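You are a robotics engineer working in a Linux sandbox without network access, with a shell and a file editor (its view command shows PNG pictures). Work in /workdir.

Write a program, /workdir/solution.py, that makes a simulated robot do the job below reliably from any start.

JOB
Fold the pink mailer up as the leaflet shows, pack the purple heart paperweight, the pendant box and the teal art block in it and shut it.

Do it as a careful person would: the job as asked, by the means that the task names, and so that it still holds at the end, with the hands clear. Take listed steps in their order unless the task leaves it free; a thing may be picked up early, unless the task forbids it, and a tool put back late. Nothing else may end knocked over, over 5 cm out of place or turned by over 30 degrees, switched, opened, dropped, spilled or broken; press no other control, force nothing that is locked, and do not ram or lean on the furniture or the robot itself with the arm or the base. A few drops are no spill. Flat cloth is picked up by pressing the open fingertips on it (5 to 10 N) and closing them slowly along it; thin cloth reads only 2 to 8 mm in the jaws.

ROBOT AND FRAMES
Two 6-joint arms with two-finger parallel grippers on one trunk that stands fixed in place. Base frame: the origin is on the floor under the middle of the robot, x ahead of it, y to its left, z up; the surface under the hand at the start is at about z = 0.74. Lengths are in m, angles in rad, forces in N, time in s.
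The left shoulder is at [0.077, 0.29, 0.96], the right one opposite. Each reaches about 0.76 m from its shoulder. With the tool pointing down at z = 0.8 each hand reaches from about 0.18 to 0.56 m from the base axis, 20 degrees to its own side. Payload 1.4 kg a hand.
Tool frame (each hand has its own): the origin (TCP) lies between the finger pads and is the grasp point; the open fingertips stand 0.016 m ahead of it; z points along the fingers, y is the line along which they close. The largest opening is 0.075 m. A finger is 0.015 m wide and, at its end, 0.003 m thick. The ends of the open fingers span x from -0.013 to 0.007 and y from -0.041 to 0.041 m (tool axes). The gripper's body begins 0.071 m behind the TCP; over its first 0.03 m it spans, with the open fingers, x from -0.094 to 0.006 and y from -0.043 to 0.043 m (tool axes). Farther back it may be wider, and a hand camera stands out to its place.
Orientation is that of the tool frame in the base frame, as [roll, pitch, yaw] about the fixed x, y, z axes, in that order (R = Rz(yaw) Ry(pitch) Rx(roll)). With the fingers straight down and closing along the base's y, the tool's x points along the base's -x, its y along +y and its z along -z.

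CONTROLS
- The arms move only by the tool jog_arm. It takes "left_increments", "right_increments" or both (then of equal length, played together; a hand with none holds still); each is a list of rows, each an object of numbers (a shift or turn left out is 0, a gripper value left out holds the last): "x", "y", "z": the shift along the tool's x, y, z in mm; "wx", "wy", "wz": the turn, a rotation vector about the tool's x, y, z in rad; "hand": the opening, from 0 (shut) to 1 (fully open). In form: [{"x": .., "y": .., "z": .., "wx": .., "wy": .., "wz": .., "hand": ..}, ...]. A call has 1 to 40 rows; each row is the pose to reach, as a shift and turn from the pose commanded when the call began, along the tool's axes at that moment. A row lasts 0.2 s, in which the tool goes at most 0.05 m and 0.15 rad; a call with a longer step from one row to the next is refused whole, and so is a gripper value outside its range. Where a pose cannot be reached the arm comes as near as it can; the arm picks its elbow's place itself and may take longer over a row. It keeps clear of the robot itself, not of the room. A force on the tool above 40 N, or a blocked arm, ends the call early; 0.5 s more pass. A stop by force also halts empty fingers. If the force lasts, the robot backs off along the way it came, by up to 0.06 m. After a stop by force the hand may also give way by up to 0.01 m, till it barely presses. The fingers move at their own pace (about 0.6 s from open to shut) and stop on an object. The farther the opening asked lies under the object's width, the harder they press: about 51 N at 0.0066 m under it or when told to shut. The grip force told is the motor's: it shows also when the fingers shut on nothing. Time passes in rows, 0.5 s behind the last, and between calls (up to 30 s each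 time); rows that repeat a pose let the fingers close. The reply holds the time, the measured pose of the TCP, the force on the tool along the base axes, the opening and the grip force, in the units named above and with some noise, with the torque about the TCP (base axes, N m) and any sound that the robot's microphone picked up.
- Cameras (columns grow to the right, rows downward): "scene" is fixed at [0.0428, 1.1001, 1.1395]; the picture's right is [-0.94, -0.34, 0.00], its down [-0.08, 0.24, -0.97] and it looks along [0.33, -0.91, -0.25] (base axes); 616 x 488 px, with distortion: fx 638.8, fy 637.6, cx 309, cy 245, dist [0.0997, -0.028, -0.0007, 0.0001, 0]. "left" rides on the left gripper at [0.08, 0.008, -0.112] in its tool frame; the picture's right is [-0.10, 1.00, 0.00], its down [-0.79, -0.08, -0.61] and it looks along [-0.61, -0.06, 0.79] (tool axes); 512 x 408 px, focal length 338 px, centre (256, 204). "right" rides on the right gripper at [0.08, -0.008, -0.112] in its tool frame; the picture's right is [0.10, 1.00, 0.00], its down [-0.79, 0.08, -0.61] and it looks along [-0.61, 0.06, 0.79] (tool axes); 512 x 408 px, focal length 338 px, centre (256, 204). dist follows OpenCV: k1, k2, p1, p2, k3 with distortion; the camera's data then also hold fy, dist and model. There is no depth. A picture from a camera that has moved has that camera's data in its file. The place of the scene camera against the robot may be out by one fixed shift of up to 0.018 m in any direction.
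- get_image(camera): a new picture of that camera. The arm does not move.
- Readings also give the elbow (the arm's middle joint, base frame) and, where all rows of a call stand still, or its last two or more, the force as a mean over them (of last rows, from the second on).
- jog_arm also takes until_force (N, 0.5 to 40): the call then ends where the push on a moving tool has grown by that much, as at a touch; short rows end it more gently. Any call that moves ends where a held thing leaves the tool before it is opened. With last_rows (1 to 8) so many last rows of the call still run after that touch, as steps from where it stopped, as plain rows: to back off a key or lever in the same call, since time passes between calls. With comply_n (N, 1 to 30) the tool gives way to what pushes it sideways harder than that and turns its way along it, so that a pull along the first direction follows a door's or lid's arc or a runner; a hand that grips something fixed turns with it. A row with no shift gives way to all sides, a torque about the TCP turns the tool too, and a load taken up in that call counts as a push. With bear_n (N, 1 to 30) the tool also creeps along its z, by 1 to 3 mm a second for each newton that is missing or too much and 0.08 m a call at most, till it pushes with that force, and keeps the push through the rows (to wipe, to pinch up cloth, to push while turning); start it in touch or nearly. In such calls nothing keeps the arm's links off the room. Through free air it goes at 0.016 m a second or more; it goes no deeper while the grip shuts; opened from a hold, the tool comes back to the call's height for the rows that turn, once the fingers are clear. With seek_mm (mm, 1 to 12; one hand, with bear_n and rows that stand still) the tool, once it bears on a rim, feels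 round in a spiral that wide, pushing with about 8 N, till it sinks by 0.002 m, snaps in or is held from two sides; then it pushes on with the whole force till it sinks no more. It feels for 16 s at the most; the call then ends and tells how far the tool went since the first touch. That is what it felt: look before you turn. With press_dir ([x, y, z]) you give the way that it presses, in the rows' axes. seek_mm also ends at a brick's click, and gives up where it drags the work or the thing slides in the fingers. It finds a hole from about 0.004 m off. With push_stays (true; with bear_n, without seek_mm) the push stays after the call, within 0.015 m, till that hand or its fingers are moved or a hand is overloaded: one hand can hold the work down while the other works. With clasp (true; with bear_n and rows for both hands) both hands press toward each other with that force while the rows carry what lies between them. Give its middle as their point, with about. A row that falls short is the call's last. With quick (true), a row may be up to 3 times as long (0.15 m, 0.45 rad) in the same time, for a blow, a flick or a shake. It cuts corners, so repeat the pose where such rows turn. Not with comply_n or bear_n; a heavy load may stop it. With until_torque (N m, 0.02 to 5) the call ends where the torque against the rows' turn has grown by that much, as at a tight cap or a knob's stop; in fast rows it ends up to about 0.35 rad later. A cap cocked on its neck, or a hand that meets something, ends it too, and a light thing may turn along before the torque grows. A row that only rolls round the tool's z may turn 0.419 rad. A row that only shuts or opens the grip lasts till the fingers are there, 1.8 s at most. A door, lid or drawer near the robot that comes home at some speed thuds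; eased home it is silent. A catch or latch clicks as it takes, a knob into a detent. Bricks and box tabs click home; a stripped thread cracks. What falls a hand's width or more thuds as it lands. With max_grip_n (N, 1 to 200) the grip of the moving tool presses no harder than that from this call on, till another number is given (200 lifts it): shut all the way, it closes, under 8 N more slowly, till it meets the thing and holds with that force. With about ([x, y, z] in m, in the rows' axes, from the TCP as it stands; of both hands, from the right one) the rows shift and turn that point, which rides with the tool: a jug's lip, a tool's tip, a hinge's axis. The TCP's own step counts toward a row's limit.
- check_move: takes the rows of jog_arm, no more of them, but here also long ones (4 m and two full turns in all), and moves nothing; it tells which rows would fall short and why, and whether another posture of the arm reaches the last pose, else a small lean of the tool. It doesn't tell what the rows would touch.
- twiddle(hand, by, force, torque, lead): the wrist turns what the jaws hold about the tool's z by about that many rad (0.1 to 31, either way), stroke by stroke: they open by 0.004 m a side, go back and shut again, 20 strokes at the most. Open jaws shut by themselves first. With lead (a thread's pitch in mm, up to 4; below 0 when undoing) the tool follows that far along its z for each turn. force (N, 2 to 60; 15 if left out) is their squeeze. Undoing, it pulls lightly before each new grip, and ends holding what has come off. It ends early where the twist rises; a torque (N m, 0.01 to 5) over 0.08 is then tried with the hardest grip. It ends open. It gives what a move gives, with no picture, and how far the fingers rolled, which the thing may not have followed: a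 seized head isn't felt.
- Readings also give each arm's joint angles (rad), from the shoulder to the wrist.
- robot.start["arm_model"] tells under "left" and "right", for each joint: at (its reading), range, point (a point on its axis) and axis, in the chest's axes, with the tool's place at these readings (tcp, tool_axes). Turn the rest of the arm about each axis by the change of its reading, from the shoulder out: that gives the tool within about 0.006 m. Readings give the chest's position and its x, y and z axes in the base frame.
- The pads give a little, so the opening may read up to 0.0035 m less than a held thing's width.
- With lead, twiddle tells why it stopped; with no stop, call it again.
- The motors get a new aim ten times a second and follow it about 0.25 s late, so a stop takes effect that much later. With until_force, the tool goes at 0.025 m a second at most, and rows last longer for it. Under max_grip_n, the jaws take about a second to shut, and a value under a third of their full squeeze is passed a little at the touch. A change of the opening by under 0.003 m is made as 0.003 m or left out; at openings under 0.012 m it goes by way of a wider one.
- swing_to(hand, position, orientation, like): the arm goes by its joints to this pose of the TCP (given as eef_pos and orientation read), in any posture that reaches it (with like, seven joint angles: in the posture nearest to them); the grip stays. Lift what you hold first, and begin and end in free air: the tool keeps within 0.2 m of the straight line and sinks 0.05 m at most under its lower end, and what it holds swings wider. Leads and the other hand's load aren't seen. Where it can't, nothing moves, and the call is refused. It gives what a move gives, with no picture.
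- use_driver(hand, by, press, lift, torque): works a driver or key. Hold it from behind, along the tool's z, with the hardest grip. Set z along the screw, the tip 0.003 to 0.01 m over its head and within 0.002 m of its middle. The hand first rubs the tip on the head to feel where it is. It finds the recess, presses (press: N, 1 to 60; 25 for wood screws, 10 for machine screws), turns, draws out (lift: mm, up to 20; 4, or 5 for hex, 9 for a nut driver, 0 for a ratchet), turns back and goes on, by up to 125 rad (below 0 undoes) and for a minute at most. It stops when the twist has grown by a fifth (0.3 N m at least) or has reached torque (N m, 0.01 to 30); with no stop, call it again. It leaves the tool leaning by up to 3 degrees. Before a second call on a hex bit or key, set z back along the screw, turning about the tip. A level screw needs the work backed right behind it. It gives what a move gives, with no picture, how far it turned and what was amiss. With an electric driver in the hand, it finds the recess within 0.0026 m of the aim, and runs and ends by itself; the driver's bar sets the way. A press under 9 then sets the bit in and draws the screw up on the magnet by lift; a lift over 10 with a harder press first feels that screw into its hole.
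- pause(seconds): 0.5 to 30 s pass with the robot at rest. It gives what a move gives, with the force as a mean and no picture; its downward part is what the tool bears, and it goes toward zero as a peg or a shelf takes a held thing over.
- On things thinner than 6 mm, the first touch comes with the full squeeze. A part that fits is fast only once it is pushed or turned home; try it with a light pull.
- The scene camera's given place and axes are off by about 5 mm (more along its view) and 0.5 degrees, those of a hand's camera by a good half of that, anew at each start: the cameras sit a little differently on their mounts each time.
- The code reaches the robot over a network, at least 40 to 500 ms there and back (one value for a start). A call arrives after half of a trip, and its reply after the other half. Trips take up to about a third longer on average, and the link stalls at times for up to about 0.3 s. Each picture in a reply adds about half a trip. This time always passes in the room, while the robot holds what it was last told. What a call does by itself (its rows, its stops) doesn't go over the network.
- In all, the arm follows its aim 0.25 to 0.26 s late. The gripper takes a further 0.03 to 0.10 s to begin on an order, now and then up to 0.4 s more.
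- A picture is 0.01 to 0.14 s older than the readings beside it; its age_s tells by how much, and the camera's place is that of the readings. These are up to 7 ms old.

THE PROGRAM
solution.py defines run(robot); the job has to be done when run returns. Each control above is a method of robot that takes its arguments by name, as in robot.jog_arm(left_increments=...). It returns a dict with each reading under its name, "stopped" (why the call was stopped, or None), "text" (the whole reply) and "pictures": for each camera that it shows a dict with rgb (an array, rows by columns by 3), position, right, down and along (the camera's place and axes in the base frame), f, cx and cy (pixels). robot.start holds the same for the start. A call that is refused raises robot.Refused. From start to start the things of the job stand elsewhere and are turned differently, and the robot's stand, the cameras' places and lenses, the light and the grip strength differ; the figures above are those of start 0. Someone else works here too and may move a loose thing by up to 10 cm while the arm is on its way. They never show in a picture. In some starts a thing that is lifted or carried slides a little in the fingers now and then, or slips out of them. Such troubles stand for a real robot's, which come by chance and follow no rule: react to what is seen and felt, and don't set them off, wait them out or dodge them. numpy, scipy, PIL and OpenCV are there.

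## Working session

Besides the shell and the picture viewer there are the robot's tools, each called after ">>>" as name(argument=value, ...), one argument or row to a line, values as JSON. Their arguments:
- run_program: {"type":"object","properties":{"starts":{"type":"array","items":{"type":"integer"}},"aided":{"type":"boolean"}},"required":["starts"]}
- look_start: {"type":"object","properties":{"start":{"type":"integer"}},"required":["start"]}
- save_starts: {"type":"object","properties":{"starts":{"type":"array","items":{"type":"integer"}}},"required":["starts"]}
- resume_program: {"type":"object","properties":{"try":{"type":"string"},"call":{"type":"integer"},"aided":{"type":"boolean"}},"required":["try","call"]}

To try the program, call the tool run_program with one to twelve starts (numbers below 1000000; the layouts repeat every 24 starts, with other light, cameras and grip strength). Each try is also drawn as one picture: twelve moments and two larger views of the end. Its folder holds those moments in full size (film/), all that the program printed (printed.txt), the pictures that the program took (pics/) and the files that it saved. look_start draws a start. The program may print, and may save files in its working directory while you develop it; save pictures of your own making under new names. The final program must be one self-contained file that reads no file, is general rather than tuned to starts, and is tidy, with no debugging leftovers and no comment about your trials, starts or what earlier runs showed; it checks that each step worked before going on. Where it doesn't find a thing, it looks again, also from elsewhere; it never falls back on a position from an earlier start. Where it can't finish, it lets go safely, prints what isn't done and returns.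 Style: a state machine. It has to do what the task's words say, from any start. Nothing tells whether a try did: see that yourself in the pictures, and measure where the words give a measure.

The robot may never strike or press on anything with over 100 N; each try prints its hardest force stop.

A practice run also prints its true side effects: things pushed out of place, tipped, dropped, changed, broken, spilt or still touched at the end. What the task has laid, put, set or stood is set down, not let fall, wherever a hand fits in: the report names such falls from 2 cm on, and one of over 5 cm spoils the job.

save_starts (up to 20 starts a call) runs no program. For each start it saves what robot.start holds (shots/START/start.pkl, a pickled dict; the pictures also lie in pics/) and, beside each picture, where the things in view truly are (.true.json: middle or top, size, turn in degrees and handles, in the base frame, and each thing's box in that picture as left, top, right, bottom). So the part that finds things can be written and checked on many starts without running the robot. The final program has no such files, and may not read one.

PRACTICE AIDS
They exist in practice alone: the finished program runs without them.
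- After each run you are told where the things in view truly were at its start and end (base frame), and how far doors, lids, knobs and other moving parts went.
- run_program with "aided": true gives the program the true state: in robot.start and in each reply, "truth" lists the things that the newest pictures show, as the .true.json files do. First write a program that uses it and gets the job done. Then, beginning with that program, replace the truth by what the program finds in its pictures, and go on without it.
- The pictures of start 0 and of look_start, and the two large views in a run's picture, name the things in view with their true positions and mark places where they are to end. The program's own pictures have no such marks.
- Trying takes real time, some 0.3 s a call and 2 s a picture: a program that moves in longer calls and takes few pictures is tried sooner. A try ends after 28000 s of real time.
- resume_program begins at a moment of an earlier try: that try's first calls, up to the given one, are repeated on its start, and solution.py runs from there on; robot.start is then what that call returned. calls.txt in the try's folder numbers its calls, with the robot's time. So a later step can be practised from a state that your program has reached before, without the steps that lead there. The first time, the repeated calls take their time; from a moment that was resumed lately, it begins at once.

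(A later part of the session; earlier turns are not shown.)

View /workdir/tmp/m1.png

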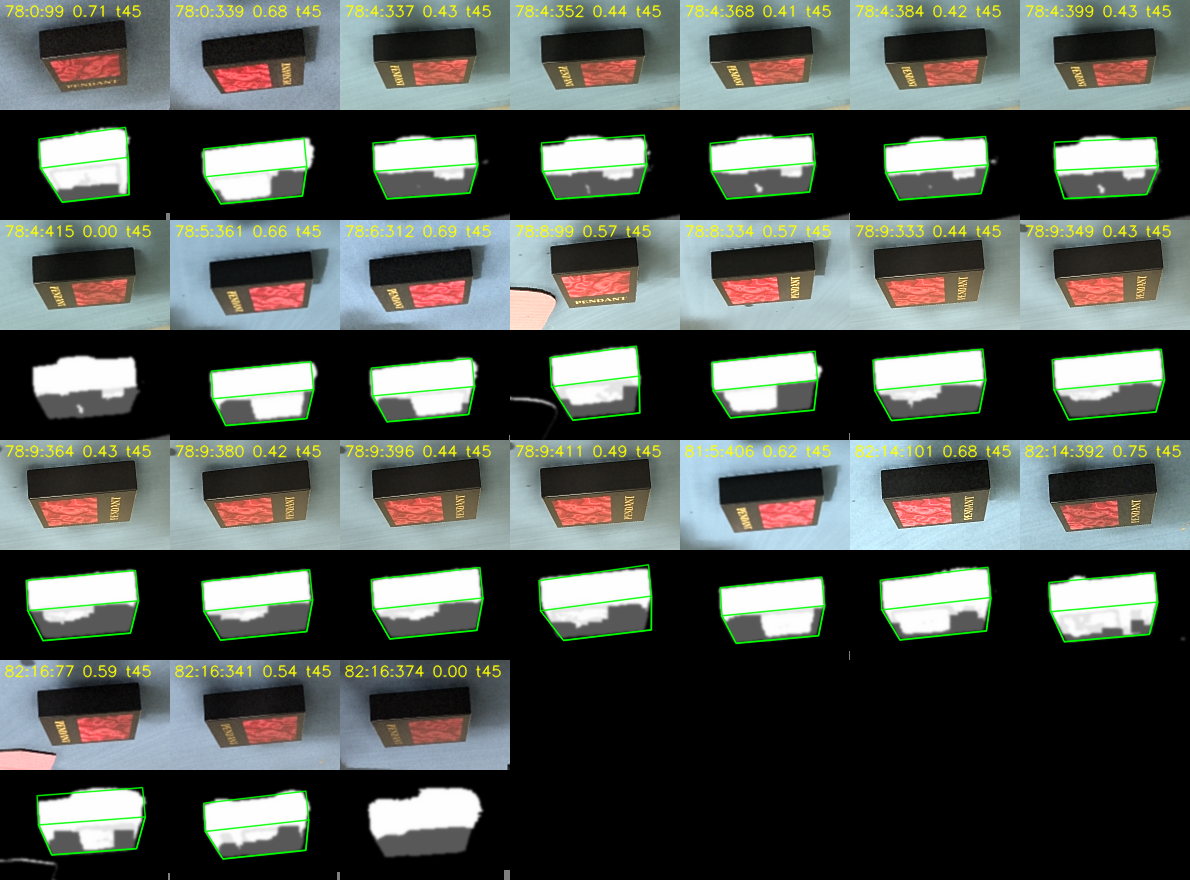

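```bash
cd /workdir && wc -l s/*.py && cat s/job.py
```

```text
  170 s/arm.py
   88 s/calib.py
  120 s/card.py
  290 s/fold.py
  143 s/hand.py
  122 s/items.py
  137 s/job.py
  111 s/kin.py
   88 s/lid.py
  259 s/pack.py
   36 s/rest.py
  127 s/track.py
  149 s/vision.py
 1840 total


# What a state does, how to tell that it is done, which parts of the mailer it may bend and to which angles it should bring them.
State = namedtuple('State', 'name act done parts hoped tries', defaults=(None, (), {}, 4))
EARS = ('back earL', 'back earR', 'front earL', 'front earR')


class Job:
    """The state machine. After each state both cameras inspect the work, and what they show decides the next state."""

    def __init__(self, robot):
        self.rig, self.mailer, self.items = Rig(robot), Mailer(WORK_PLACE), make_items()
        self.folder, self.packer = Closer(self.rig, self.mailer), Packer(self.rig, self.mailer, self.items)
        self.hands = self.folder.right, self.folder.left
        self.tries, self.clicks_before, self.calibrated = Counter(), Counter(), False
        self.plan = self.make_plan()

    def make_plan(self):
        """The steps of the leaflet that are still to do, in their order."""
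        folder, left, right = self.folder, self.folder.left, self.folder.right

        def past(crease, angle):
            return lambda: self.mailer.angles[crease] > angle

        def ear(hand, wall):
            name = f'{wall} ear{hand.tag}'
            return State(f'fold the {hand.side} {wall} ear in', lambda: folder.ear(hand, wall), past(name, 72), ('tipped', 'back', 'front') + EARS, {name: 90})

        def side_wall(hand, parts):
            return State(f'roll the {hand.side} side wall over', lambda: self.lock_side(hand), lambda: self.is_locked(hand), parts, rolled(hand.tag))

        def pack(item):
            return State(f'pack the {item.name}', lambda: self.packer.pack(item), lambda: item.packed, tries=6)

        def wing(hand):
            name = 'wing' + hand.tag
            return State(f'fold the {hand.side} wing in', lambda: folder.wing(hand), past(name, 83), ('lid', 'wingR', 'wingL'), {name: 99})

        return [State('stand the front wall up', folder.front_wall, past('front', 74), ('front',), {'front': 84}),
                State('fold the left back ear in', folder.handle, past('back earL', 74), ('back earL', 'back', 'front'), {'back earL': 100}),
                State('stand the back wall up', folder.raise_back_wall, past('back', 32), ('tipped', 'back earL', 'front'), {'back': 42}),
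                ear(right, 'back'), ear(right, 'front'), ear(left, 'front'),
                side_wall(right, ('tipped', 'back', 'sideR', 'front') + EARS), side_wall(left, ('sideL', 'front earL', 'back earL')),
                *map(pack, self.items), wing(right), wing(left),
                State('fold the tuck flap', folder.crease_tuck, past('tuck', 45), ('lid', 'wingR', 'wingL'), {'tuck': 65}),
                State('tuck the lid in', folder.shut, past('lid', 66), ('lid', 'wingR', 'wingL'), {'lid': 88, 'tuck': 90}),
                State('press the lid home', folder.press_lid, self.is_shut, ('lid',), {'lid': 90, 'tuck': 90})]

    def calibrate(self):
        self.mailer.place = Survey(self.rig).run()
        self.calibrated = True

    def lock_side(self, hand):
        if not self.mailer.is_rolled(hand.tag):
            self.clicks_before[hand.tag] = self.rig.clicks
        self.folder.side_wall(hand, self.clicks_before[hand.tag])

    def is_locked(self, hand):
        """A rolled wall is locked once its tab has been heard to click."""
        return self.mailer.is_rolled(hand.tag) and self.rig.clicks > self.clicks_before[hand.tag]

    def is_shut(self):
        return self.folder.lid_is_home and self.mailer.angles['lid'] > 82 and self.mailer.angles['tuck'] > 70

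    def next_state(self):
        """Whatever has to be put right first, else the next step of the plan; None when all is done."""
        while self.plan and self.plan[0].done():
            self.plan.pop(0)
        if not self.plan:
            return None
        if not self.calibrated:
            return State('find the mailer', self.calibrate, tries=3)
        if self.mailer.tipped > 10:
            return State('set the mailer level', self.folder.set_level, None, ('tipped', 'back', 'front', 'sideR') + EARS, tries=5)
        if self.packer.lost() or not self.packer.table.any():
            return State('find the things to pack', self.packer.search, tries=14)
        for item in self.items * (not self.mailer.is_box):
            name = f'move the {item.name} out of the way'
            if self.packer.in_the_way(item) or not self.tries[name] and not self.packer.packing_move(item, item.frame):
                return State(name, lambda: self.packer.set_aside(item), tries=6)
        shift, turn = np.linalg.norm(self.mailer.astray[:2]), abs(self.mailer.astray[2])
        if self.mailer.angles['front'] < 30 and (shift > .014 or turn > 5 * DEG):
            return State('slide the blank to the work place', lambda: drag(self.rig, self.mailer), tries=10)
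        if self.mailer.angles['front'] > 60 and (shift > .025 or turn > 9 * DEG) and self.mailer.angles['lid'] < 12:
            return State('slide the mailer back to the work place', self.folder.carry_home, None, self.plan[0].parts, tries=6)
        return self.plan[0]

    def withdraw(self):
        """Let go of whatever the hands hold, and take them clear of the work."""
        for hand in self.hands:
            with suppress(Failure):
                hand.free()
        for hand in self.hands:
            with suppress(Failure):
                hand.go(shift(max(.22 - hand.where()[2], 0) * UP) @ hand.goal)
            with suppress(Failure):
                hand.park()

    def inspect(self, state):
        """Look at the work from both sides, and note where the mailer, its flaps and the things are."""
        for hand in self.hands:
            try:
                hand.rest()
            except Failure:
                self.withdraw()
                for hand in self.hands:
                    hand.swing(inv(self.mailer.frame) @ rest_pose(hand.sign))
        views = [hand.look() for hand in self.hands]
        vars(self.mailer).update(vars(track(views, self.mailer, state.parts, state.hoped)))
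        for item in self.items:
            if not item.packed:
                item.find(views, self.mailer, .62)

    def step(self, state):
        self.tries[state.name] += 1
        try:
            state.act()
        except Failure as failure:
            print(f'Trying to {state.name}: {failure}')
            self.withdraw()
        if self.calibrated:
            self.inspect(state)

    def run(self):
        try:
            while state := self.next_state():
                if self.tries[state.name] >= state.tries:
                    raise Failure(f'could not {state.name}')
                self.step(state)
            print('The mailer is folded, packed and shut.')
        except Failure as failure:
            self.withdraw()
            print(f'Stopped: {failure}. Not done:', '; '.join(state.name for state in self.plan))


def run(robot):
    Job(robot).run()
```

```bash
cd /workdir && cat s/fold.py
```

```text
def tip_on(name, mailer, x, y, off, angles):
    """The point that lies `off` outside a panel at (x, y) of the flat blank (mm), in the mailer's frame."""
    return apply(mailer.panel(name, angles), mm(x, y, -off))


class Flap:
    """A flap of the blank that is lifted from the table by the side of the shut fingers at its edge."""

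    def __init__(self, hand, crease, inward, length, closing, aside):
        self.hand, self.crease, self.inward, self.length, self.closing, self.aside = hand, crease, inward, length, closing, aside
        self.on = TIP + [0, np.sign(closing @ inward) * .0015, 0]

    def along(self, angle):
        """From the flap's edge to its crease."""
        return self.inward * np.cos(angle * DEG) - UP * np.sin(angle * DEG)

    def edge(self, angle):
        return self.crease - self.length * self.along(angle)

    def pose(self, point, forward, aside):
        return hand_pose(point, forward * self.inward - UP + aside * self.aside, self.closing, self.on)

    def pry(self, preload, top=28):
        """Lift the flat flap a little way by friction, so that it keeps a bend; tell whether the finger kept its edge."""
        def at(angle, outside=0., height=0.):
            return self.pose(self.edge(angle) - outside * self.inward + height * UP, -np.tan((2 + .62 * angle) * DEG), .3)

        hand = self.hand
        hand.go(at(0, .005, .03), at(0, .005, .006), gap=0)
        hand.follow([at(0, .005, z) for z in (.003, 0, 0)], pushes=np.outer([0, 0, -6], UP))
        height = hand.where(self.on)[2]
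        hand.follow([at(0, d, height) for d in (.005, .002, 0, 0, 0)], pushes=np.outer([0, .3, .6, 1, 1], preload * self.inward) - 5 * UP)
        for angles in np.split(np.linspace(0, top, 9)[1:], [5]):
            hand.follow([at(a, 0, height) for a in angles], pushes=[preload * self.along(a) + 1.5 * UP for a in angles])
            kept = (hand.where(self.on) - self.edge(angles[-1])) @ self.inward < .013
            if not kept:
                break
            hand.rig.pause(4)
        hand.go(hand.goal, at(0, .012, .03))
        return kept

    def fold(self, first, top, preload):
        """Fold the flap from where it stands to well past upright, and hold it there till the crease has set."""
        overlap = min(.012, self.edge(first)[2] - .001)

        def at(angle, away=(0, 0, 0)):
            over = np.clip((angle - 80) / 25, 0, 1)
            face = self.edge(angle) + .011 * self.along(angle) + .003 * self.along(angle + 90)
            point = (self.edge(angle) - overlap * UP) * (1 - over) + face * over
            return self.pose(point + away, np.interp(angle, [10, 50, 130], [0, .2, .3]), np.interp(angle, [35, 110], [.3, .85]))

        def push(angle):
            return preload * np.clip((70 - angle) / 35, 0, 1) * self.along(angle) + (2.5 + 2 * (angle > 135)) * self.along(angle - 90)

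        outside = -(.008 + first * .0002) * self.inward
        self.hand.go(at(first, outside + .04 * UP), at(first, outside), gap=0)
        self.hand.follow([at(first, outside / 2)] + [at(first)] * 3, pushes=np.outer([0, .4, .8, 1], preload * self.inward))
        angles = sweep(first, top, 6)[1:]
        self.hand.follow([at(a) for a in angles], pushes=[push(a) for a in angles])
        self.hand.rig.pause(10)
        self.hand.go(*[at(a) for a in sweep(top, 80, 10)], at(80, -.015 * self.inward + .03 * UP))


class Folder:
    """The moves that fold the mailer. One hand always holds it while the other works."""

    def __init__(self, rig, mailer):
        self.rig, self.mailer = rig, mailer
        self.left, self.right = (Hand(rig, side, mailer) for side in SIDES)

    def other(self, hand):
        return self.left if hand is self.right else self.right

    def hold_down(self, x, y, aside, back=0., force=19):
        T = hand_pose(mm(x, y, 3), lean([-1, -back, 0], 42), -Y)
        self.right.go(shift(.03 * UP) @ T, shift(.006 * UP) @ T, shift(.003 * UP) @ T, gap=0)
        self.right.bear(T, force, aside)

    def leave_floor(self):
        self.right.go(shift(mm(20, 0, 60)) @ self.right.goal, shift(mm(110, -35, 110)) @ self.right.goal)

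    def stand_up(self, name, flap, preload):
        first = self.mailer.angles[name]
        if first > 9 or any(flap.pry(preload) for _ in range(3)):
            flap.fold(max(first, 12), 158, .7 * preload)
        self.leave_floor()

    def front_wall(self):
        self.hold_down(12, 26, -5 * Y, .4)
        self.stand_up('front', Flap(self.left, mm(-48, -51.5, 0), Y, .0585, Y, X), 9)

    def handle(self):
        """Stand the left back ear up, as a handle for the back wall."""
        self.hold_down(60, 75, -3 * X)
        self.stand_up('back earL', Flap(self.left, mm(-85, 75, 0), X, .0463, -X, .6 * Y), 7)

    def on_handle(self, back):
        point = tip_on('back earL', self.mailer, -111, 85, -1.5, {'back': back, 'back earL': 90})
        return hand_pose(point, lean(Y, back + self.wrist_lead), -X)

    def turn_back_wall(self, angle, down=6):
        angles = sweep(self.mailer.angles['back'], angle, 5)
        self.left.follow([self.on_handle(a) for a in [*angles, angle]], pushes=-down * UP)
        self.mailer.angles['back'] = angle

    def hold_back_wall(self):
        """Take the back wall by its ear and turn it as far towards upright as the wrist goes; tell where it will spring back to."""
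        first = self.mailer.angles['back']
        self.wrist_lead = max(13 - 1.3 * first, -43)
        self.left.pinch(self.on_handle(first), approach=.035)
        self.turn_back_wall(min(91, 53 - self.wrist_lead))
        return .6 * self.mailer.angles['back'] - 7

    def drop_back_wall(self, angle):
        self.turn_back_wall(angle + 2, 0)
        self.left.let_go(back=.035)
        self.mailer.angles['back'] = angle

    def ratchet(self):
        """Work the back wall up in strokes: each starts from where the last one sprang back to."""
        while self.mailer.angles['back'] < 38:
            sprung = self.hold_back_wall()
            self.rig.pause(7)
            self.drop_back_wall(sprung)

    def raise_back_wall(self):
        self.hold_down(30, 0, (0, 0, 0), force=10)
        self.ratchet()
        self.left.free()
        self.leave_floor()

    def set_level(self):
        """Press a mailer that has tipped over backwards down again, by its left flap."""
        def at(tipped):
            return hand_pose(apply(hinge(HALF_Y * Y, -X, tipped * DEG), mm(-130, -25, 3)), lean(X, 15), Y)

        first = self.mailer.tipped + 8
        self.left.go(shift(.06 * UP) @ at(first), at(first), gap=0)
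        self.left.follow([at(a) for a in sweep(first, 0, 2.5)] + [at(0)] * 5)
        self.left.go(shift(.05 * UP) @ at(0), speed=.04)
        self.mailer.tipped = 0.

    def on_front_wall(self, hand, angle):
        pointing = [-hand.sign * np.sin(40 * DEG), np.cos(40 * DEG), 0]
        return self.mailer.panel('front', {'front': angle}) @ hand_pose(mm(hand.sign * 45, -90, 1.5), pointing, -hand.sign * UP)

    def hold_front_wall(self, hand, down=7):
        hand.pinch(self.on_front_wall(hand, self.mailer.angles['front']))
        hand.follow([self.on_front_wall(hand, 90)] * 2, pushes=-down * UP)
        self.mailer.angles['front'] = 90

    def carry_home(self):
        """Take the mailer by its front wall and slide it back to the work place."""
        def awkwardness(hand):
            short = hand.arm.solve(self.mailer.frame @ drawn_back(self.on_front_wall(hand, 90), .06), hand.arm.chain.at)[1]
            return short + .01 * hand.sign * self.mailer.place[1]

        hand = min(self.left, self.right, key=awkwardness)
        self.hold_front_wall(hand, 0)
        hand.go(inv(self.mailer.frame) @ on_table(*WORK_PLACE) @ hand.goal, speed=.05)
        hand.free()
        self.mailer.place = WORK_PLACE.copy()

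    def ear(self, hand, wall, top=172):
        """Fold an ear in with the shut fingers, from outside. The back wall, which nothing holds, sways with the push."""
        name, h = f'{wall} ear{hand.tag}', hand.sign
        heading = [-h, .2, 0]

        def at(angle, away=(0, 0, 0)):
            back = np.interp(angle, [-20, 70, 165], [self.mailer.angles['back'], 75, 65])
            point = tip_on(name, self.mailer, h * 116, 86.5 if wall == 'back' else -86.5, 5.5, {name: angle, 'back': back})
            return hand_pose(point + mm(*away), lean(heading, 38), np.cross(UP, heading))

        self.hold_front_wall(self.other(hand))
        first, wide = min(self.mailer.angles[name] - 28, 55), -14 * (wall == 'front')
        hand.go(at(first, (h * 50, wide - 15, 60)), at(first, (h * 35, wide, 0)), gap=0)
        hand.follow(hand.line(at(first, (0, wide, 0)), at(first)) + [at(a) for a in sweep(first, top, 10)] + [at(top)])
        self.rig.pause(10)
        hand.go(at(120), at(95), at(95, (h * 30, 0, 50)))
        hand.rest()
        self.other(hand).free()

    @contextmanager
    def borne_on(self, hand, x=76, y=-15, gap=.04, tilt=55):
        """Bear on the top of a side wall meanwhile. Fingertips that slip off it or too far in are set down anew."""
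        point = mm(hand.sign * x, y, min(64, 9 + .7 * x))
        for _ in range(3):
            T = hand_pose(point, lean(-hand.sign * X, tilt), -hand.sign * Y)
            hand.go(shift(mm(hand.sign * 50, -20, 70)) @ T, shift(.02 * UP) @ T, gap=gap)
            hand.follow([shift(.008 * UP) @ T, T, T, T], pushes=np.outer([0, 0, 0, -1.5], UP))
            hand.bear(T, 19)
            inward, _, height = hand.where() * [hand.sign, 0, 1]
            if height > .05 and inward > (.08 if x > 80 else .06):
                break
            hand.go(drawn_back(T, .02))
            point += -hand.sign * .003 * X if height < .05 else (height - point[2]) * UP + hand.sign * .001 * X
        else:
            raise Failure(f'the {hand.side} hand finds no hold on the side wall')
        yield
        hand.go(T, shift(mm(hand.sign * 5, 0, 20)) @ T, shift(mm(hand.sign * 50, -20, 70)) @ T)

    def astride(self, hand, z, x=85., y=-12, tilt=27):
        return hand_pose(mm(hand.sign * x, y, z), lean(Y, tilt), -X)

    def on_roll(self, hand, outer, curl, tilt, gap, off):
        """The finger that leads the side flap, `off` outside it near its edge."""
        h, tag = hand.sign, hand.tag
        point = tip_on('inner' + tag, self.mailer, h * 196.5, -12, off, {'outer' + tag: outer, 'top' + tag: curl / 2, 'inner' + tag: curl / 2})
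        turn = rot(Y * h * tilt * DEG)
        return hand_pose(point, turn @ lean(Y, 27), turn @ -X, TIP + [0, h * gap / 2, 0])

    def roll(self, hand):
        """Roll a side wall over the ears. The other hand, which holds the mailer, tips it so that a finger gets under the flap."""
        holder, h = self.other(hand), hand.sign
        held = holder.goal
        tipped = hinge(mm(-h * 88, 0, 0), Y, -h * 7 * DEG) @ held
        under = self.on_roll(hand, 15, 0, 45, 0, 14)
        hand.go(shift(mm(h * 40, 0, 60)) @ under, shift(mm(h * 40, 0, 0)) @ under, gap=0)
        holder.go(tipped, speed=.05)
        hand.go(under, speed=.08)
        holder.follow([blend(tipped, held, .5), held, held], pushes=np.outer([0, -3, -8], UP))
        hand.follow([self.on_roll(hand, a, 0, 45, 0, 2 + 14 * np.tan(max(0, 55 - a) * DEG)) for a in np.linspace(15, 90, 12)])
        curls = np.r_[10:171:10, 175, 175]
        gaps = np.interp(curls, [0, 20, 80, 110, 140, 160, 175], [0, 0, .07, .065, .045, .03, .018])
        with suppress(Slipped):  # the inner wall may snap in ahead of the finger
            hand.follow([self.on_roll(hand, 90, c, np.interp(c, [0, 100, 130], [45, 8, 0]), g, 1) for c, g in zip(curls, gaps)], gaps)
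        self.mailer.angles |= {name + hand.tag: 90 for name in ('outer', 'top', 'inner')}

    def reroll(self, hand):
        """Gather a side wall that has sprung half open between the open fingers."""
        h = hand.sign

        def at(x, z, tilt, gap):
            turn = rot(Y * h * tilt * DEG)
            return hand_pose(mm(h * x, -12, z), turn @ lean(Y, 27), turn @ -X, TIP - [0, h * gap / 2, 0])

        hand.go(at(165, 100, 32, FULL_GAP), at(155, 22, 32, FULL_GAP), gap=FULL_GAP)
        hand.go(at(90, 33, 32, FULL_GAP), speed=.06)
        steps = np.linspace(0, 3, 18)
        gaps = np.interp(steps, [0, 1, 2, 3], [FULL_GAP, .046, .038, .018])
        with suppress(Slipped):
            hand.follow([at(90, np.interp(s, [2, 3], [33, 22]), np.interp(s, [1, 2], [32, 0]), gap) for s, gap in zip(steps, gaps)], gaps)

    def squeeze(self, hand):
        """Squeeze the roll till its tab is over the slot, then hold it lightly."""
        for _ in range(3):
            hand.follow([self.astride(hand, 26, 82)] * 4, 0., max_grip_n=200)
            self.rig.pause(1.5)
            if hand.arm.gap < .012:
                break
        if not .007 < hand.arm.gap < .012:
            raise Failure('the side wall does not close up')
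        for _ in range(4):
            hand.follow([self.astride(hand, 26, 84)] * 3, 0., max_grip_n=6)
            if hand.arm.squeeze < 11:
                return
            if hand.arm.squeeze > 18:
                hand.grip(.013, 6)

    def seat(self, hand, clicks):
        """Stroke the inner wall of the roll down, and press its tab home if that has not yet clicked."""
        for _ in range(3):
            self.squeeze(hand)
            with suppress(Failure):
                hand.follow([self.astride(hand, z, 84) for z in (23, 20, 16, 12, 9, 9)], pushes=-4 * UP, until_force=22)
            if hand.where()[2] < .017 or self.rig.clicks > clicks:
                break
            hand.grip(.013, 6)
        hand.free()
        if self.rig.clicks == clicks:
            with self.borne_on(hand, gap=.02):
                self.rig.pause(1)

    def side_wall(self, hand, clicks):
        if hand is self.right:
            self.ratchet()
            self.hold_back_wall()
        else:
            self.right.pinch(self.astride(self.right, 36, y=10, tilt=47))
        if self.mailer.is_rolled(hand.tag):
            hand.go(drawn_back(self.astride(hand, 26, 82), .07), self.astride(hand, 26, 82), gap=.04)
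        elif self.mailer.curl(hand.tag) > 60:
            self.reroll(hand)
        else:
            self.roll(hand)
        self.seat(hand, clicks)
        hand.rest()
        self.other(hand).free()
```

```bash
cd /workdir && cat s/pack.py s/items.py
```

```text
# Balls (x, y, z, radius) that stand for the open gripper and its camera.
BODY = mm(*[(x, sign * y, z, r) for x, y, z, r in ((0, 40, 11, 6), (-15, 48, -15, 20), (-25, 52, -55, 28), (-70, 52, -60, 26)) for sign in (1, -1)],
          (40, 0, -112, 10), (88, 0, -116, 20), (-44, 0, -120, 35))
CAMERA = BODY[-2, :3]
# From where a hand looks over the table: ahead, to its own side, the bearing of its camera and its lean.
OUTLOOKS = ((.27, .22, 0, 0), (.42, .17, 0, 14), (.3, .33, 20, 4), (.27, .05, 0, 0))
Move = namedtuple('Move', 'hand grasp goal')


def paint(image, points):
    """Mark the hull of these points on the table's grid."""
    cells = np.round((np.asarray(points)[:, :2] - GRID[0, 0, :2]) / CELL).astype('i4')
    cv2.fillConvexPoly(image, cv2.convexHull(cells), 1)


def room_beside(marked):
    """How far each cell of the table's grid is from the marked ones."""
    return cv2.distanceTransform((marked == 0).astype('u1'), cv2.DIST_L2, 5) * CELL


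class Packer:
    """Finds the things to be packed, moves them out of the way of the folding, and puts them into the mailer."""

    def __init__(self, rig, mailer, items):
        self.rig, self.mailer, self.items = rig, mailer, items
        self.hands = [Hand(rig, side, ROOM) for side in SIDES]
        self.table = np.zeros(GRID.shape[:2], 'f4')

    def lost(self):
        return [item for item in self.items if item.frame is None]

    def search(self):
        """Look into the mailer and then over the whole table for the things, and note where the table is bare."""
        for hand in self.hands * self.mailer.is_box:
            view = self.peek(hand)
            for item in self.lost():
                item.find([view], self.mailer, .45)
            if not self.lost():
                return
        views = []
        for hand in self.hands:
            hand.park()
        for hand in self.hands:
            for ahead, aside, turn, tilt in OUTLOOKS:
                heading = rot(-hand.sign * turn * DEG * UP) @ X
                hand.swing(hand_pose([ahead, -hand.sign * aside, TABLE + .24], lean(heading, tilt), np.cross(UP, heading)), .03)
                views.append(hand.look())
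            hand.park()
        self.table += sum(view.from_above((view.blue - .5) * (view.free() & ~view.pink)) for view in views)
        for item in self.items:
            if not item.packed:
                item.find(views, self.mailer, .4)

    def peek(self, hand):
        """A view of the floor of the folded mailer."""
        hand.go(self.mailer.frame @ hand_pose(mm(hand.sign * 100, -15, 215), -UP, -hand.sign * Y), gap=FULL_GAP)
        view = hand.look()
        hand.rest()
        return view

    def work_room(self):
        """How far each cell of the table is from where the blank and the hands will sweep."""
        swept = np.zeros(self.table.shape, 'u1')
        for share in np.linspace(0, 1, 16):
            for slab in SLABS:
                paint(swept, apply(on_table(*(self.mailer.place + share * self.mailer.astray)), slab))
        paint(swept, apply(on_table(*WORK_PLACE), [(*corner, 0) for corner in rectangle(290, 45, -10)]))
        return room_beside(swept)

    def in_the_way(self, item):
        return sample(self.work_room(), (item.frame[:2, 3] - GRID[0, 0, :2])[None] / CELL, 1.)[0] < .048

    def clearance(self, item, T, mailer):
        """How far the open gripper at T stays from the mailer and the other things."""
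        solids = [(frame, slab, THICK) for frame, slab in zip(mailer.poses(), SLABS)]
        solids += [(other.frame, np.vstack(other.parts), Item.HEIGHT) for other in self.items if other is not item and other.frame is not None]
        least = np.inf
        for frame, corners, height in solids:
            outline = cv2.convexHull(corners[:, :2].astype('f4'))
            for (x, y, z), radius in zip(apply(inv(frame) @ T, BODY[:, :3]), BODY[:, 3]):
                least = min(least, np.hypot(min(cv2.pointPolygonTest(outline, (x, y), True), 0), max(z - height, -z, 0)) - radius)
        return least

    def strain(self, hand, item, frame, grasp, mailer):
        """How awkward this grasp is with the thing at that pose: 0 at best, infinite if it cannot be done."""
        T, shoulder = frame @ grasp.pose, hand.arm.chain.point[0]
        outward = bearing(T[:3, 3] - shoulder)
        if abs(wrapped(bearing(frame[:3, :3] @ grasp.heading) - outward)) > 85 * DEG or np.linalg.norm(apply(T, CAMERA) - shoulder) > .56:
            return np.inf
        q, short = hand.arm.solve(T, hand.arm.chain.at)
        ahead = min(apply(hand.arm.chain.fk(q), np.array([CAMERA, TIP]))[:, 0] - [.184, .232])  # of the robot's own body
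        margin = np.abs(q[:, None] - hand.arm.chain.range).min() / DEG
        clearance = self.clearance(item, T, mailer)
        if short > .001 or margin < 6 or clearance < -.005 or ahead < 0:
            return np.inf
        return max(0, 1 - margin / 30) + max(0, 1 - clearance / .015) + max(0, 1.5 - ahead / .02) + abs(grasp.tilt - 24) / 40

    def picking_strain(self, hand, item, frame, grasp, mailer):
        if hand.arm.solve(shift(.07 * UP) @ drawn_back(frame @ grasp.pose, .07), hand.arm.chain.at)[1] > .003:
            return np.inf
        return self.strain(hand, item, frame, grasp, mailer) + item.tried.count((hand, grasp.tilt))

    def packing_move(self, item, frame):
        """The best move that takes the thing from this pose to its slot in the mailer, or None."""
        slot, moves, hand = item.slot, [], self.hands[int(frame[1, 3] < 0)]
        box = self.mailer if self.mailer.is_box else Mailer(WORK_PLACE, OPEN_BOX)
        for grasp in item.grasps([slot.tilt]):
            if grasp.width == item.size.max():
                off_centre = apply(grasp.pose, TIP) @ grasp.heading
                goal = box.frame @ pose(rot(UP * (90 * DEG - bearing(grasp.heading))), mm(slot.x, slot.y, 3) - off_centre / 2 * Y)
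                moves.append((self.picking_strain(hand, item, frame, grasp, box), Move(hand, grasp, goal)))
        strain, move = min(moves, key=lambda entry: entry[0])
        return move if strain < np.inf else None

    def bare_spots(self, item):
        """Places on the table where the thing is out of the way, and how much room each has to spare."""
        bare = cv2.morphologyEx((self.table > 0).astype('u1'), cv2.MORPH_CLOSE, (ring(0, .06) > 0).astype('u1'))
        others = np.zeros_like(bare)
        for other in self.items:
            if other is not item and other.frame is not None and not other.packed:
                paint(others, apply(other.frame, np.vstack(other.parts)))
        room = np.min([self.work_room() - .056, room_beside(1 - bare) - .042, room_beside(others) - .056], 0)[::2, ::2]
        return GRID[::2, ::2][room > 0], room[room > 0]

    def clearing_move(self, item):
        """A move that takes the thing to a bare spot, if possible to one from which it can be packed, or None."""
        def handiest(hand, tilt):
            holds = [(self.picking_strain(hand, item, item.frame, grasp, self.mailer), hand, grasp) for grasp in item.grasps([tilt])]
            return min(holds, key=lambda hold: hold[0])

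        spots, room = self.bare_spots(item)
        second_best = None
        for strain, hand, grasp in sorted((handiest(hand, tilt) for hand in self.hands for tilt in (24, 12, 45, 0)), key=lambda hold: hold[0]):
            shoulder = hand.arm.chain.point[0]
            away = np.linalg.norm((spots - shoulder)[:, :2], axis=1)
            order = np.argsort(np.abs(away - (.55 if item.slot.tilt > 30 else .36)) + .3 * np.abs(spots[:, 1] - item.frame[1, 3]) - 3 * np.minimum(room, .012))
            for spot, turn in product(spots[order][:90:3] if strain < np.inf else [], (0, 25, -25, 50, -50)):
                goal = on_table(*spot[:2], bearing(spot - shoulder) + turn * DEG - bearing(grasp.heading))
                half_way = shift(.06 * UP) @ blend(item.frame, goal, .5)
                if self.strain(hand, item, goal, grasp, self.mailer) < 1.5 and self.strain(hand, item, half_way, grasp, Mailer(self.mailer.place)) < np.inf:
                    if self.packing_move(item, goal):
                        return Move(hand, grasp, goal)
                    second_best = second_best or Move(hand, grasp, goal)
        return second_best

    def reach_for(self, item, plan):
        """Bring a hand up to the thing, and plan anew for as long as it is not where it was thought to be."""
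        for _ in range(3):
            move, expected = plan(), item.frame
            if move is None:
                raise Failure(f'no way to move the {item.name}')
            item.tried.append((move.hand, move.grasp.tilt))
            ready = drawn_back(expected @ move.grasp.pose, .07)
            for hand in self.hands:
                hand.park()
            move.hand.swing(shift(.07 * UP) @ ready)
            move.hand.go(ready, gap=FULL_GAP)
            if not item.find([move.hand.look()], self.mailer, .35):
                item.frame = None
                raise Failure(f'the {item.name} is not where it was')
            if np.linalg.norm(item.frame[:3, 3] - expected[:3, 3]) < .015:
                turns = [abs(wrapped(bearing(item.frame[:3, :3] @ grasp.heading) - bearing(expected[:3, :3] @ move.grasp.heading))) if
                         grasp.width == move.grasp.width else np.inf for grasp in item.grasps([move.grasp.tilt])]
                grasp = list(item.grasps([move.grasp.tilt]))[np.argmin(turns)]
                if min(turns) < 15 * DEG:
                    return Move(move.hand, grasp, move.goal @ pose(rot(UP * (bearing(move.grasp.heading) - bearing(grasp.heading)))))
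            item.tried.pop()
            move.hand.go(shift(.07 * UP) @ move.hand.goal)
        raise Failure(f'the {item.name} does not stay in its place')

    def pick(self, item, move):
        """Take hold of the thing. A touch on the table tells how far along the camera's line of sight it really lies."""
        hand, grasp = move.hand, move.grasp
        T, sight = item.frame @ grasp.pose, apply(hand.goal, CAMERA) - item.frame[:3, 3]
        hand.go(drawn_back(T, .04), T, speed=.08)
        hand.follow([shift(-.003 * UP) @ T] * 5, pushes=np.outer([.3, .7, 1, 1, 1], -6 * UP))
        height = np.clip(hand.where()[2] - TABLE - .004 * np.sin(grasp.tilt * DEG), -.008, .008)
        T = shift(sight * height / sight[2]) @ T
        hand.follow([shift((height + .003) * UP) @ hand.goal] * 2 + [T] * 3)
        hand.grip(0, 45)
        item.frame = None
        if abs(hand.arm.gap - grasp.width) > .006:
            self.release(hand, FULL_GAP)
            raise Failure(f'the fingers did not close on the {item.name}')
        return T

    def carry(self, item, move, way, slide=0.):
        """Pick the thing up, take it through the poses of the way and set it down at the move's goal."""
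        hand, grasp, start = move.hand, move.grasp, self.pick(item, move)
        way = [shift(.024 * UP) @ start] + [T @ grasp.pose for T in way]
        T = move.goal @ grasp.pose
        try:
            hand.go(*way, speed=.12)
            hand.go(shift(.022 * UP) @ T, speed=.08)
        except Slipped:
            raise
        except Failure:
            passed = np.argmin([np.linalg.norm((P - hand.goal)[:3, 3]) for P in way])
            with suppress(Failure):
                hand.go(*way[max(passed - 1, 0)::-1], speed=.1)
            self.set_down(hand, shift((start - hand.goal)[2, 3] * UP) @ hand.goal, FULL_GAP)
            raise
        self.set_down(hand, T, grasp.width + .007, slide)
        item.tried.clear()

    def set_down(self, hand, T, gap, slide=0.):
        """Lower the thing in the hand to T, or short of it if it lands on something there; slide it ahead and let go of it."""
        ahead = np.cross(T[:3, 1], UP)
        for _ in range(3):
            with suppress(Failure):
                hand.follow(hand.line(shift(.002 * UP) @ T, speed=.025), until_force=12)
            if (hand.goal - T)[2, 3] < .009:
                break
            T = shift(-.005 * ahead) @ T
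            hand.go(shift(.024 * UP) @ T, speed=.04)
        with suppress(Failure):
            hand.follow(hand.line(*[shift(z * UP + slide * ahead) @ T for z in (.002, -.002)], speed=.025), until_force=12)
        self.release(hand, gap)

    def release(self, hand, gap):
        hand.grip(gap)
        if hand.arm.gap < gap - .0015:  # the fingers are wedged between walls
            hand.grip(hand.arm.gap - .003)
        hand.go(drawn_back(hand.goal, .03), speed=.06)
        hand.go(drawn_back(hand.goal, .08))

    def set_aside(self, item):
        move = self.reach_for(item, lambda: self.clearing_move(item))
        way = self.way_round(item.frame, move.goal) if self.mailer.angles['front'] > 20 else []
        self.carry(item, move, way + [shift(.024 * UP) @ move.goal])
        move.hand.grip(FULL_GAP)
        item.find([move.hand.look()], self.mailer, .5)
        move.hand.go(shift(.06 * UP) @ move.hand.goal)
        move.hand.park()

    def way_round(self, first, last):
        """Poses of a thing on its way from one pose to another, past the side of the upright lid and over the walls."""
        first, last = (inv(self.mailer.frame) @ T for T in (first, last))

        def outside(T):
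            x, y, _ = T[:3, 3]
            wide = np.copysign(max(abs(x), .225), x)
            return [(x, y, .03), (wide, y, .04), (wide, min(y, -.035), .074)] if y > .03 or abs(x) > .2 else [(x, y, .074)]

        if first[0, 3] * last[0, 3] > 0 and min(abs(first[0, 3]), abs(last[0, 3])) > .11:
            points = outside(first)[:2] + outside(last)[:2][::-1]
        else:
            points = outside(first) + ([(last[0, 3], -.035, .074)] if abs(last[0, 3]) < HALF_X else outside(last)[::-1])
        return [self.mailer.frame @ pose(blend(first, last, min(k / 2, 1))[:3, :3], point) for k, point in enumerate(points)]

    def pack(self, item):
        if self.packing_move(item, item.frame) is None or len(item.tried) > 1:
            self.set_aside(item)
        else:
            move = self.reach_for(item, lambda: self.packing_move(item, item.frame))
            inward = self.mailer.frame[:3, :3] @ mm(0, np.clip(item.slot.y, -17, 10) - item.slot.y, 71)
            self.carry(item, move, self.way_round(item.frame, move.goal) + [shift(inward) @ move.goal], item.slot.slide / 1000)


def rectangle(half_x, half_y, y=0.):
    return mm(*[(a * half_x, y + b * half_y) for a in (1, -1) for b in (1, -1)])


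def half_heart(order):
    """The square of the heart with one of its lobes."""
    turns = np.linspace(-90, 90, 9) * DEG
    return mm((-24, -24), (-24, 8), *(np.c_[np.cos(turns), np.sin(turns)] * 16 + [8, -8]))[:, ::order]


def ring(inner, outer):
    distance = np.hypot(*np.mgrid[-12:13, -12:13]) * CELL
    kernel = ((distance >= inner) & (distance <= outer)).astype('f4')
    return kernel / kernel.sum()


Grasp = namedtuple('Grasp', 'pose width heading tilt')
Slot = namedtuple('Slot', 'x y tilt slide')


class Item:
    """A thing to be packed: a flat prism of convex parts, known by its colour. Its origin is under its middle."""
    HEIGHT = .016

    def __init__(self, name, parts, colour, size, slot, waist=0.):
        self.name, self.colour, self.size, self.slot, self.waist = name, colour, mm(*size), slot, waist
        self.parts = [np.array([(*corner, z) for corner in part for z in (0, self.HEIGHT)]) for part in parts]
        self.frame, self.packed, self.tried = None, False, []

    def grasps(self, tilts):
        """The ways to take it across two opposite sides, in its own frame."""
        for heading in (X, Y, -X, -Y):
            closing = np.cross(UP, heading)
            for tilt in tilts:
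                point = np.clip(self.waist * heading.sum() + .002, -.006, .004) * heading + .004 * UP
                yield Grasp(hand_pose(point, lean(heading, tilt), closing), np.abs(closing[:2]) @ self.size, heading, tilt)

    def evidence(self, view):
        """For each pixel: 1 where it has this thing's colour, -1 where it shows table or card."""
        mine = self.colour(view) * 1.
        _, patches, stats, _ = cv2.connectedComponentsWithStats(cv2.morphologyEx(view.pink.astype('u1'), cv2.MORPH_OPEN, np.ones((4, 4))))
        card = (patches > 0) & (stats[patches, cv2.CC_STAT_AREA] > 3000)
        streaks = np.where(cv2.morphologyEx((mine > 0).astype('u1'), cv2.MORPH_CLOSE, np.ones((13, 13))), .8, -.3)
        evidence = np.where((view.blue | card) & (mine < 1), -1, np.where(mine > 0, 1, streaks))
        return cv2.GaussianBlur(evidence.astype('f4'), (0, 0), 1.2) * view.free()

    def cover(self, view, evidence):
        """A function that sums the evidence in the outline of this thing at a pose, and tells the outline's area."""
        to_camera = inv(view.camera())

        def summed(T):
            corners = [view.pixels(apply(to_camera @ T, part)) for part in self.parts]
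            low = np.clip(np.vstack(corners).min(0), 0, np.array(evidence.shape[::-1]) - 1).astype(int)
            high = np.maximum(np.vstack(corners).max(0).astype(int) + 2, low + 1)
            patch = evidence[low[1]:high[1], low[0]:high[0]]
            outline = np.zeros(patch.shape, 'u1')
            for part in corners:
                cv2.fillConvexPoly(outline, cv2.convexHull(((part - low) * 16).astype('i4')), 1, shift=4)
            return patch[outline > 0].sum(), cv2.contourArea(cv2.convexHull(np.vstack(corners).astype('f4')))
        return summed

    def seen_in(self, view, mailer):
        """How clearly the view shows this thing (0 to 1), and its pose there."""
        walls = shows_walls(view, mailer)
        evidence = self.evidence(view)
        mine, ground = (view.from_above(image, self.HEIGHT) for image in (self.colour(view) * (evidence > 0) * ~walls, (evidence < -.6) | walls))
        alone = cv2.filter2D(mine, -1, ring(0, .018)) * cv2.filter2D(ground, -1, ring(.04, .055))
        if alone.max() < .24:
            return 0., None
        spot, cover = GRID.reshape(-1, 3)[alone.argmax()], self.cover(view, evidence * ~walls)
        level = shift(THICK * UP * on_floor(spot, mailer))

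        def placed(state):
            return level @ on_table(state['x'] / 1000, state['y'] / 1000, state['yaw'] * DEG)

        def score(state):
            return cover(placed(state))[0]

        steps = [{'x': 1}, {'y': 1}, {'yaw': 2}, {'x': .7, 'y': .7}, {'x': .7, 'y': -.7}]
        seeds = [climb(score, dict(x=spot[0] * 1000, y=spot[1] * 1000, yaw=yaw), steps[:3], (4, 2)) for yaw in range(0, 360, 30)]
        T = placed(max((climb(score, seed, steps, (2, 1, .5)) for seed in sorted(seeds, key=score)[-4:]), key=score))
        total, area = cover(T)
        return total / (area + 100), T

    def find(self, views, mailer, least):
        """Note where this thing is, if one of the views shows it clearly enough."""
        clearness, T = max((self.seen_in(view, mailer) for view in views), key=lambda seen: seen[0])
        if clearness > least:
            self.frame, self.packed = T, mailer.is_box and on_floor(T[:3, 3], mailer)
        return bool(clearness > least)


def on_floor(point, mailer):
    return bool((np.abs(apply(inv(mailer.frame), point)[:2]) < [HALF_X, HALF_Y]).all())


def shows_walls(view, mailer):
    """The pixels that show a raised panel of the mailer."""
    poses = mailer.poses()
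    raised = [False] + [apply(T, slab.mean(0))[2] > TABLE + .012 for T, slab in zip(poses, SLABS)]
    return np.array(raised)[Sketch(view, 1).draw(poses)]


def purple(view):
    return (view.yellow < -.18) & (view.red > .05) & (view.red + view.yellow < .4)


def red_on_black(view):
    black = (view.bright < .4 * np.percentile(view.bright, 75)) & ~view.blue
    return np.maximum((view.red > .75) & (view.yellow < .2), .3 * black)


def teal(view):
    return (view.red < -.36) & (view.yellow > -.12)


def make_items():
    return [Item('purple heart paperweight', [half_heart(1), half_heart(-1)], purple, (48, 48), Slot(-32, -14, 24, 0), -.008),
            Item('pendant box', [rectangle(27.5, 22.5)], red_on_black, (55, 45), Slot(24, 25, 45, 7)),
            Item('teal art block', [rectangle(22.5, 22.5)], teal, (45, 45), Slot(27, -21.5, 20, 4))]
```

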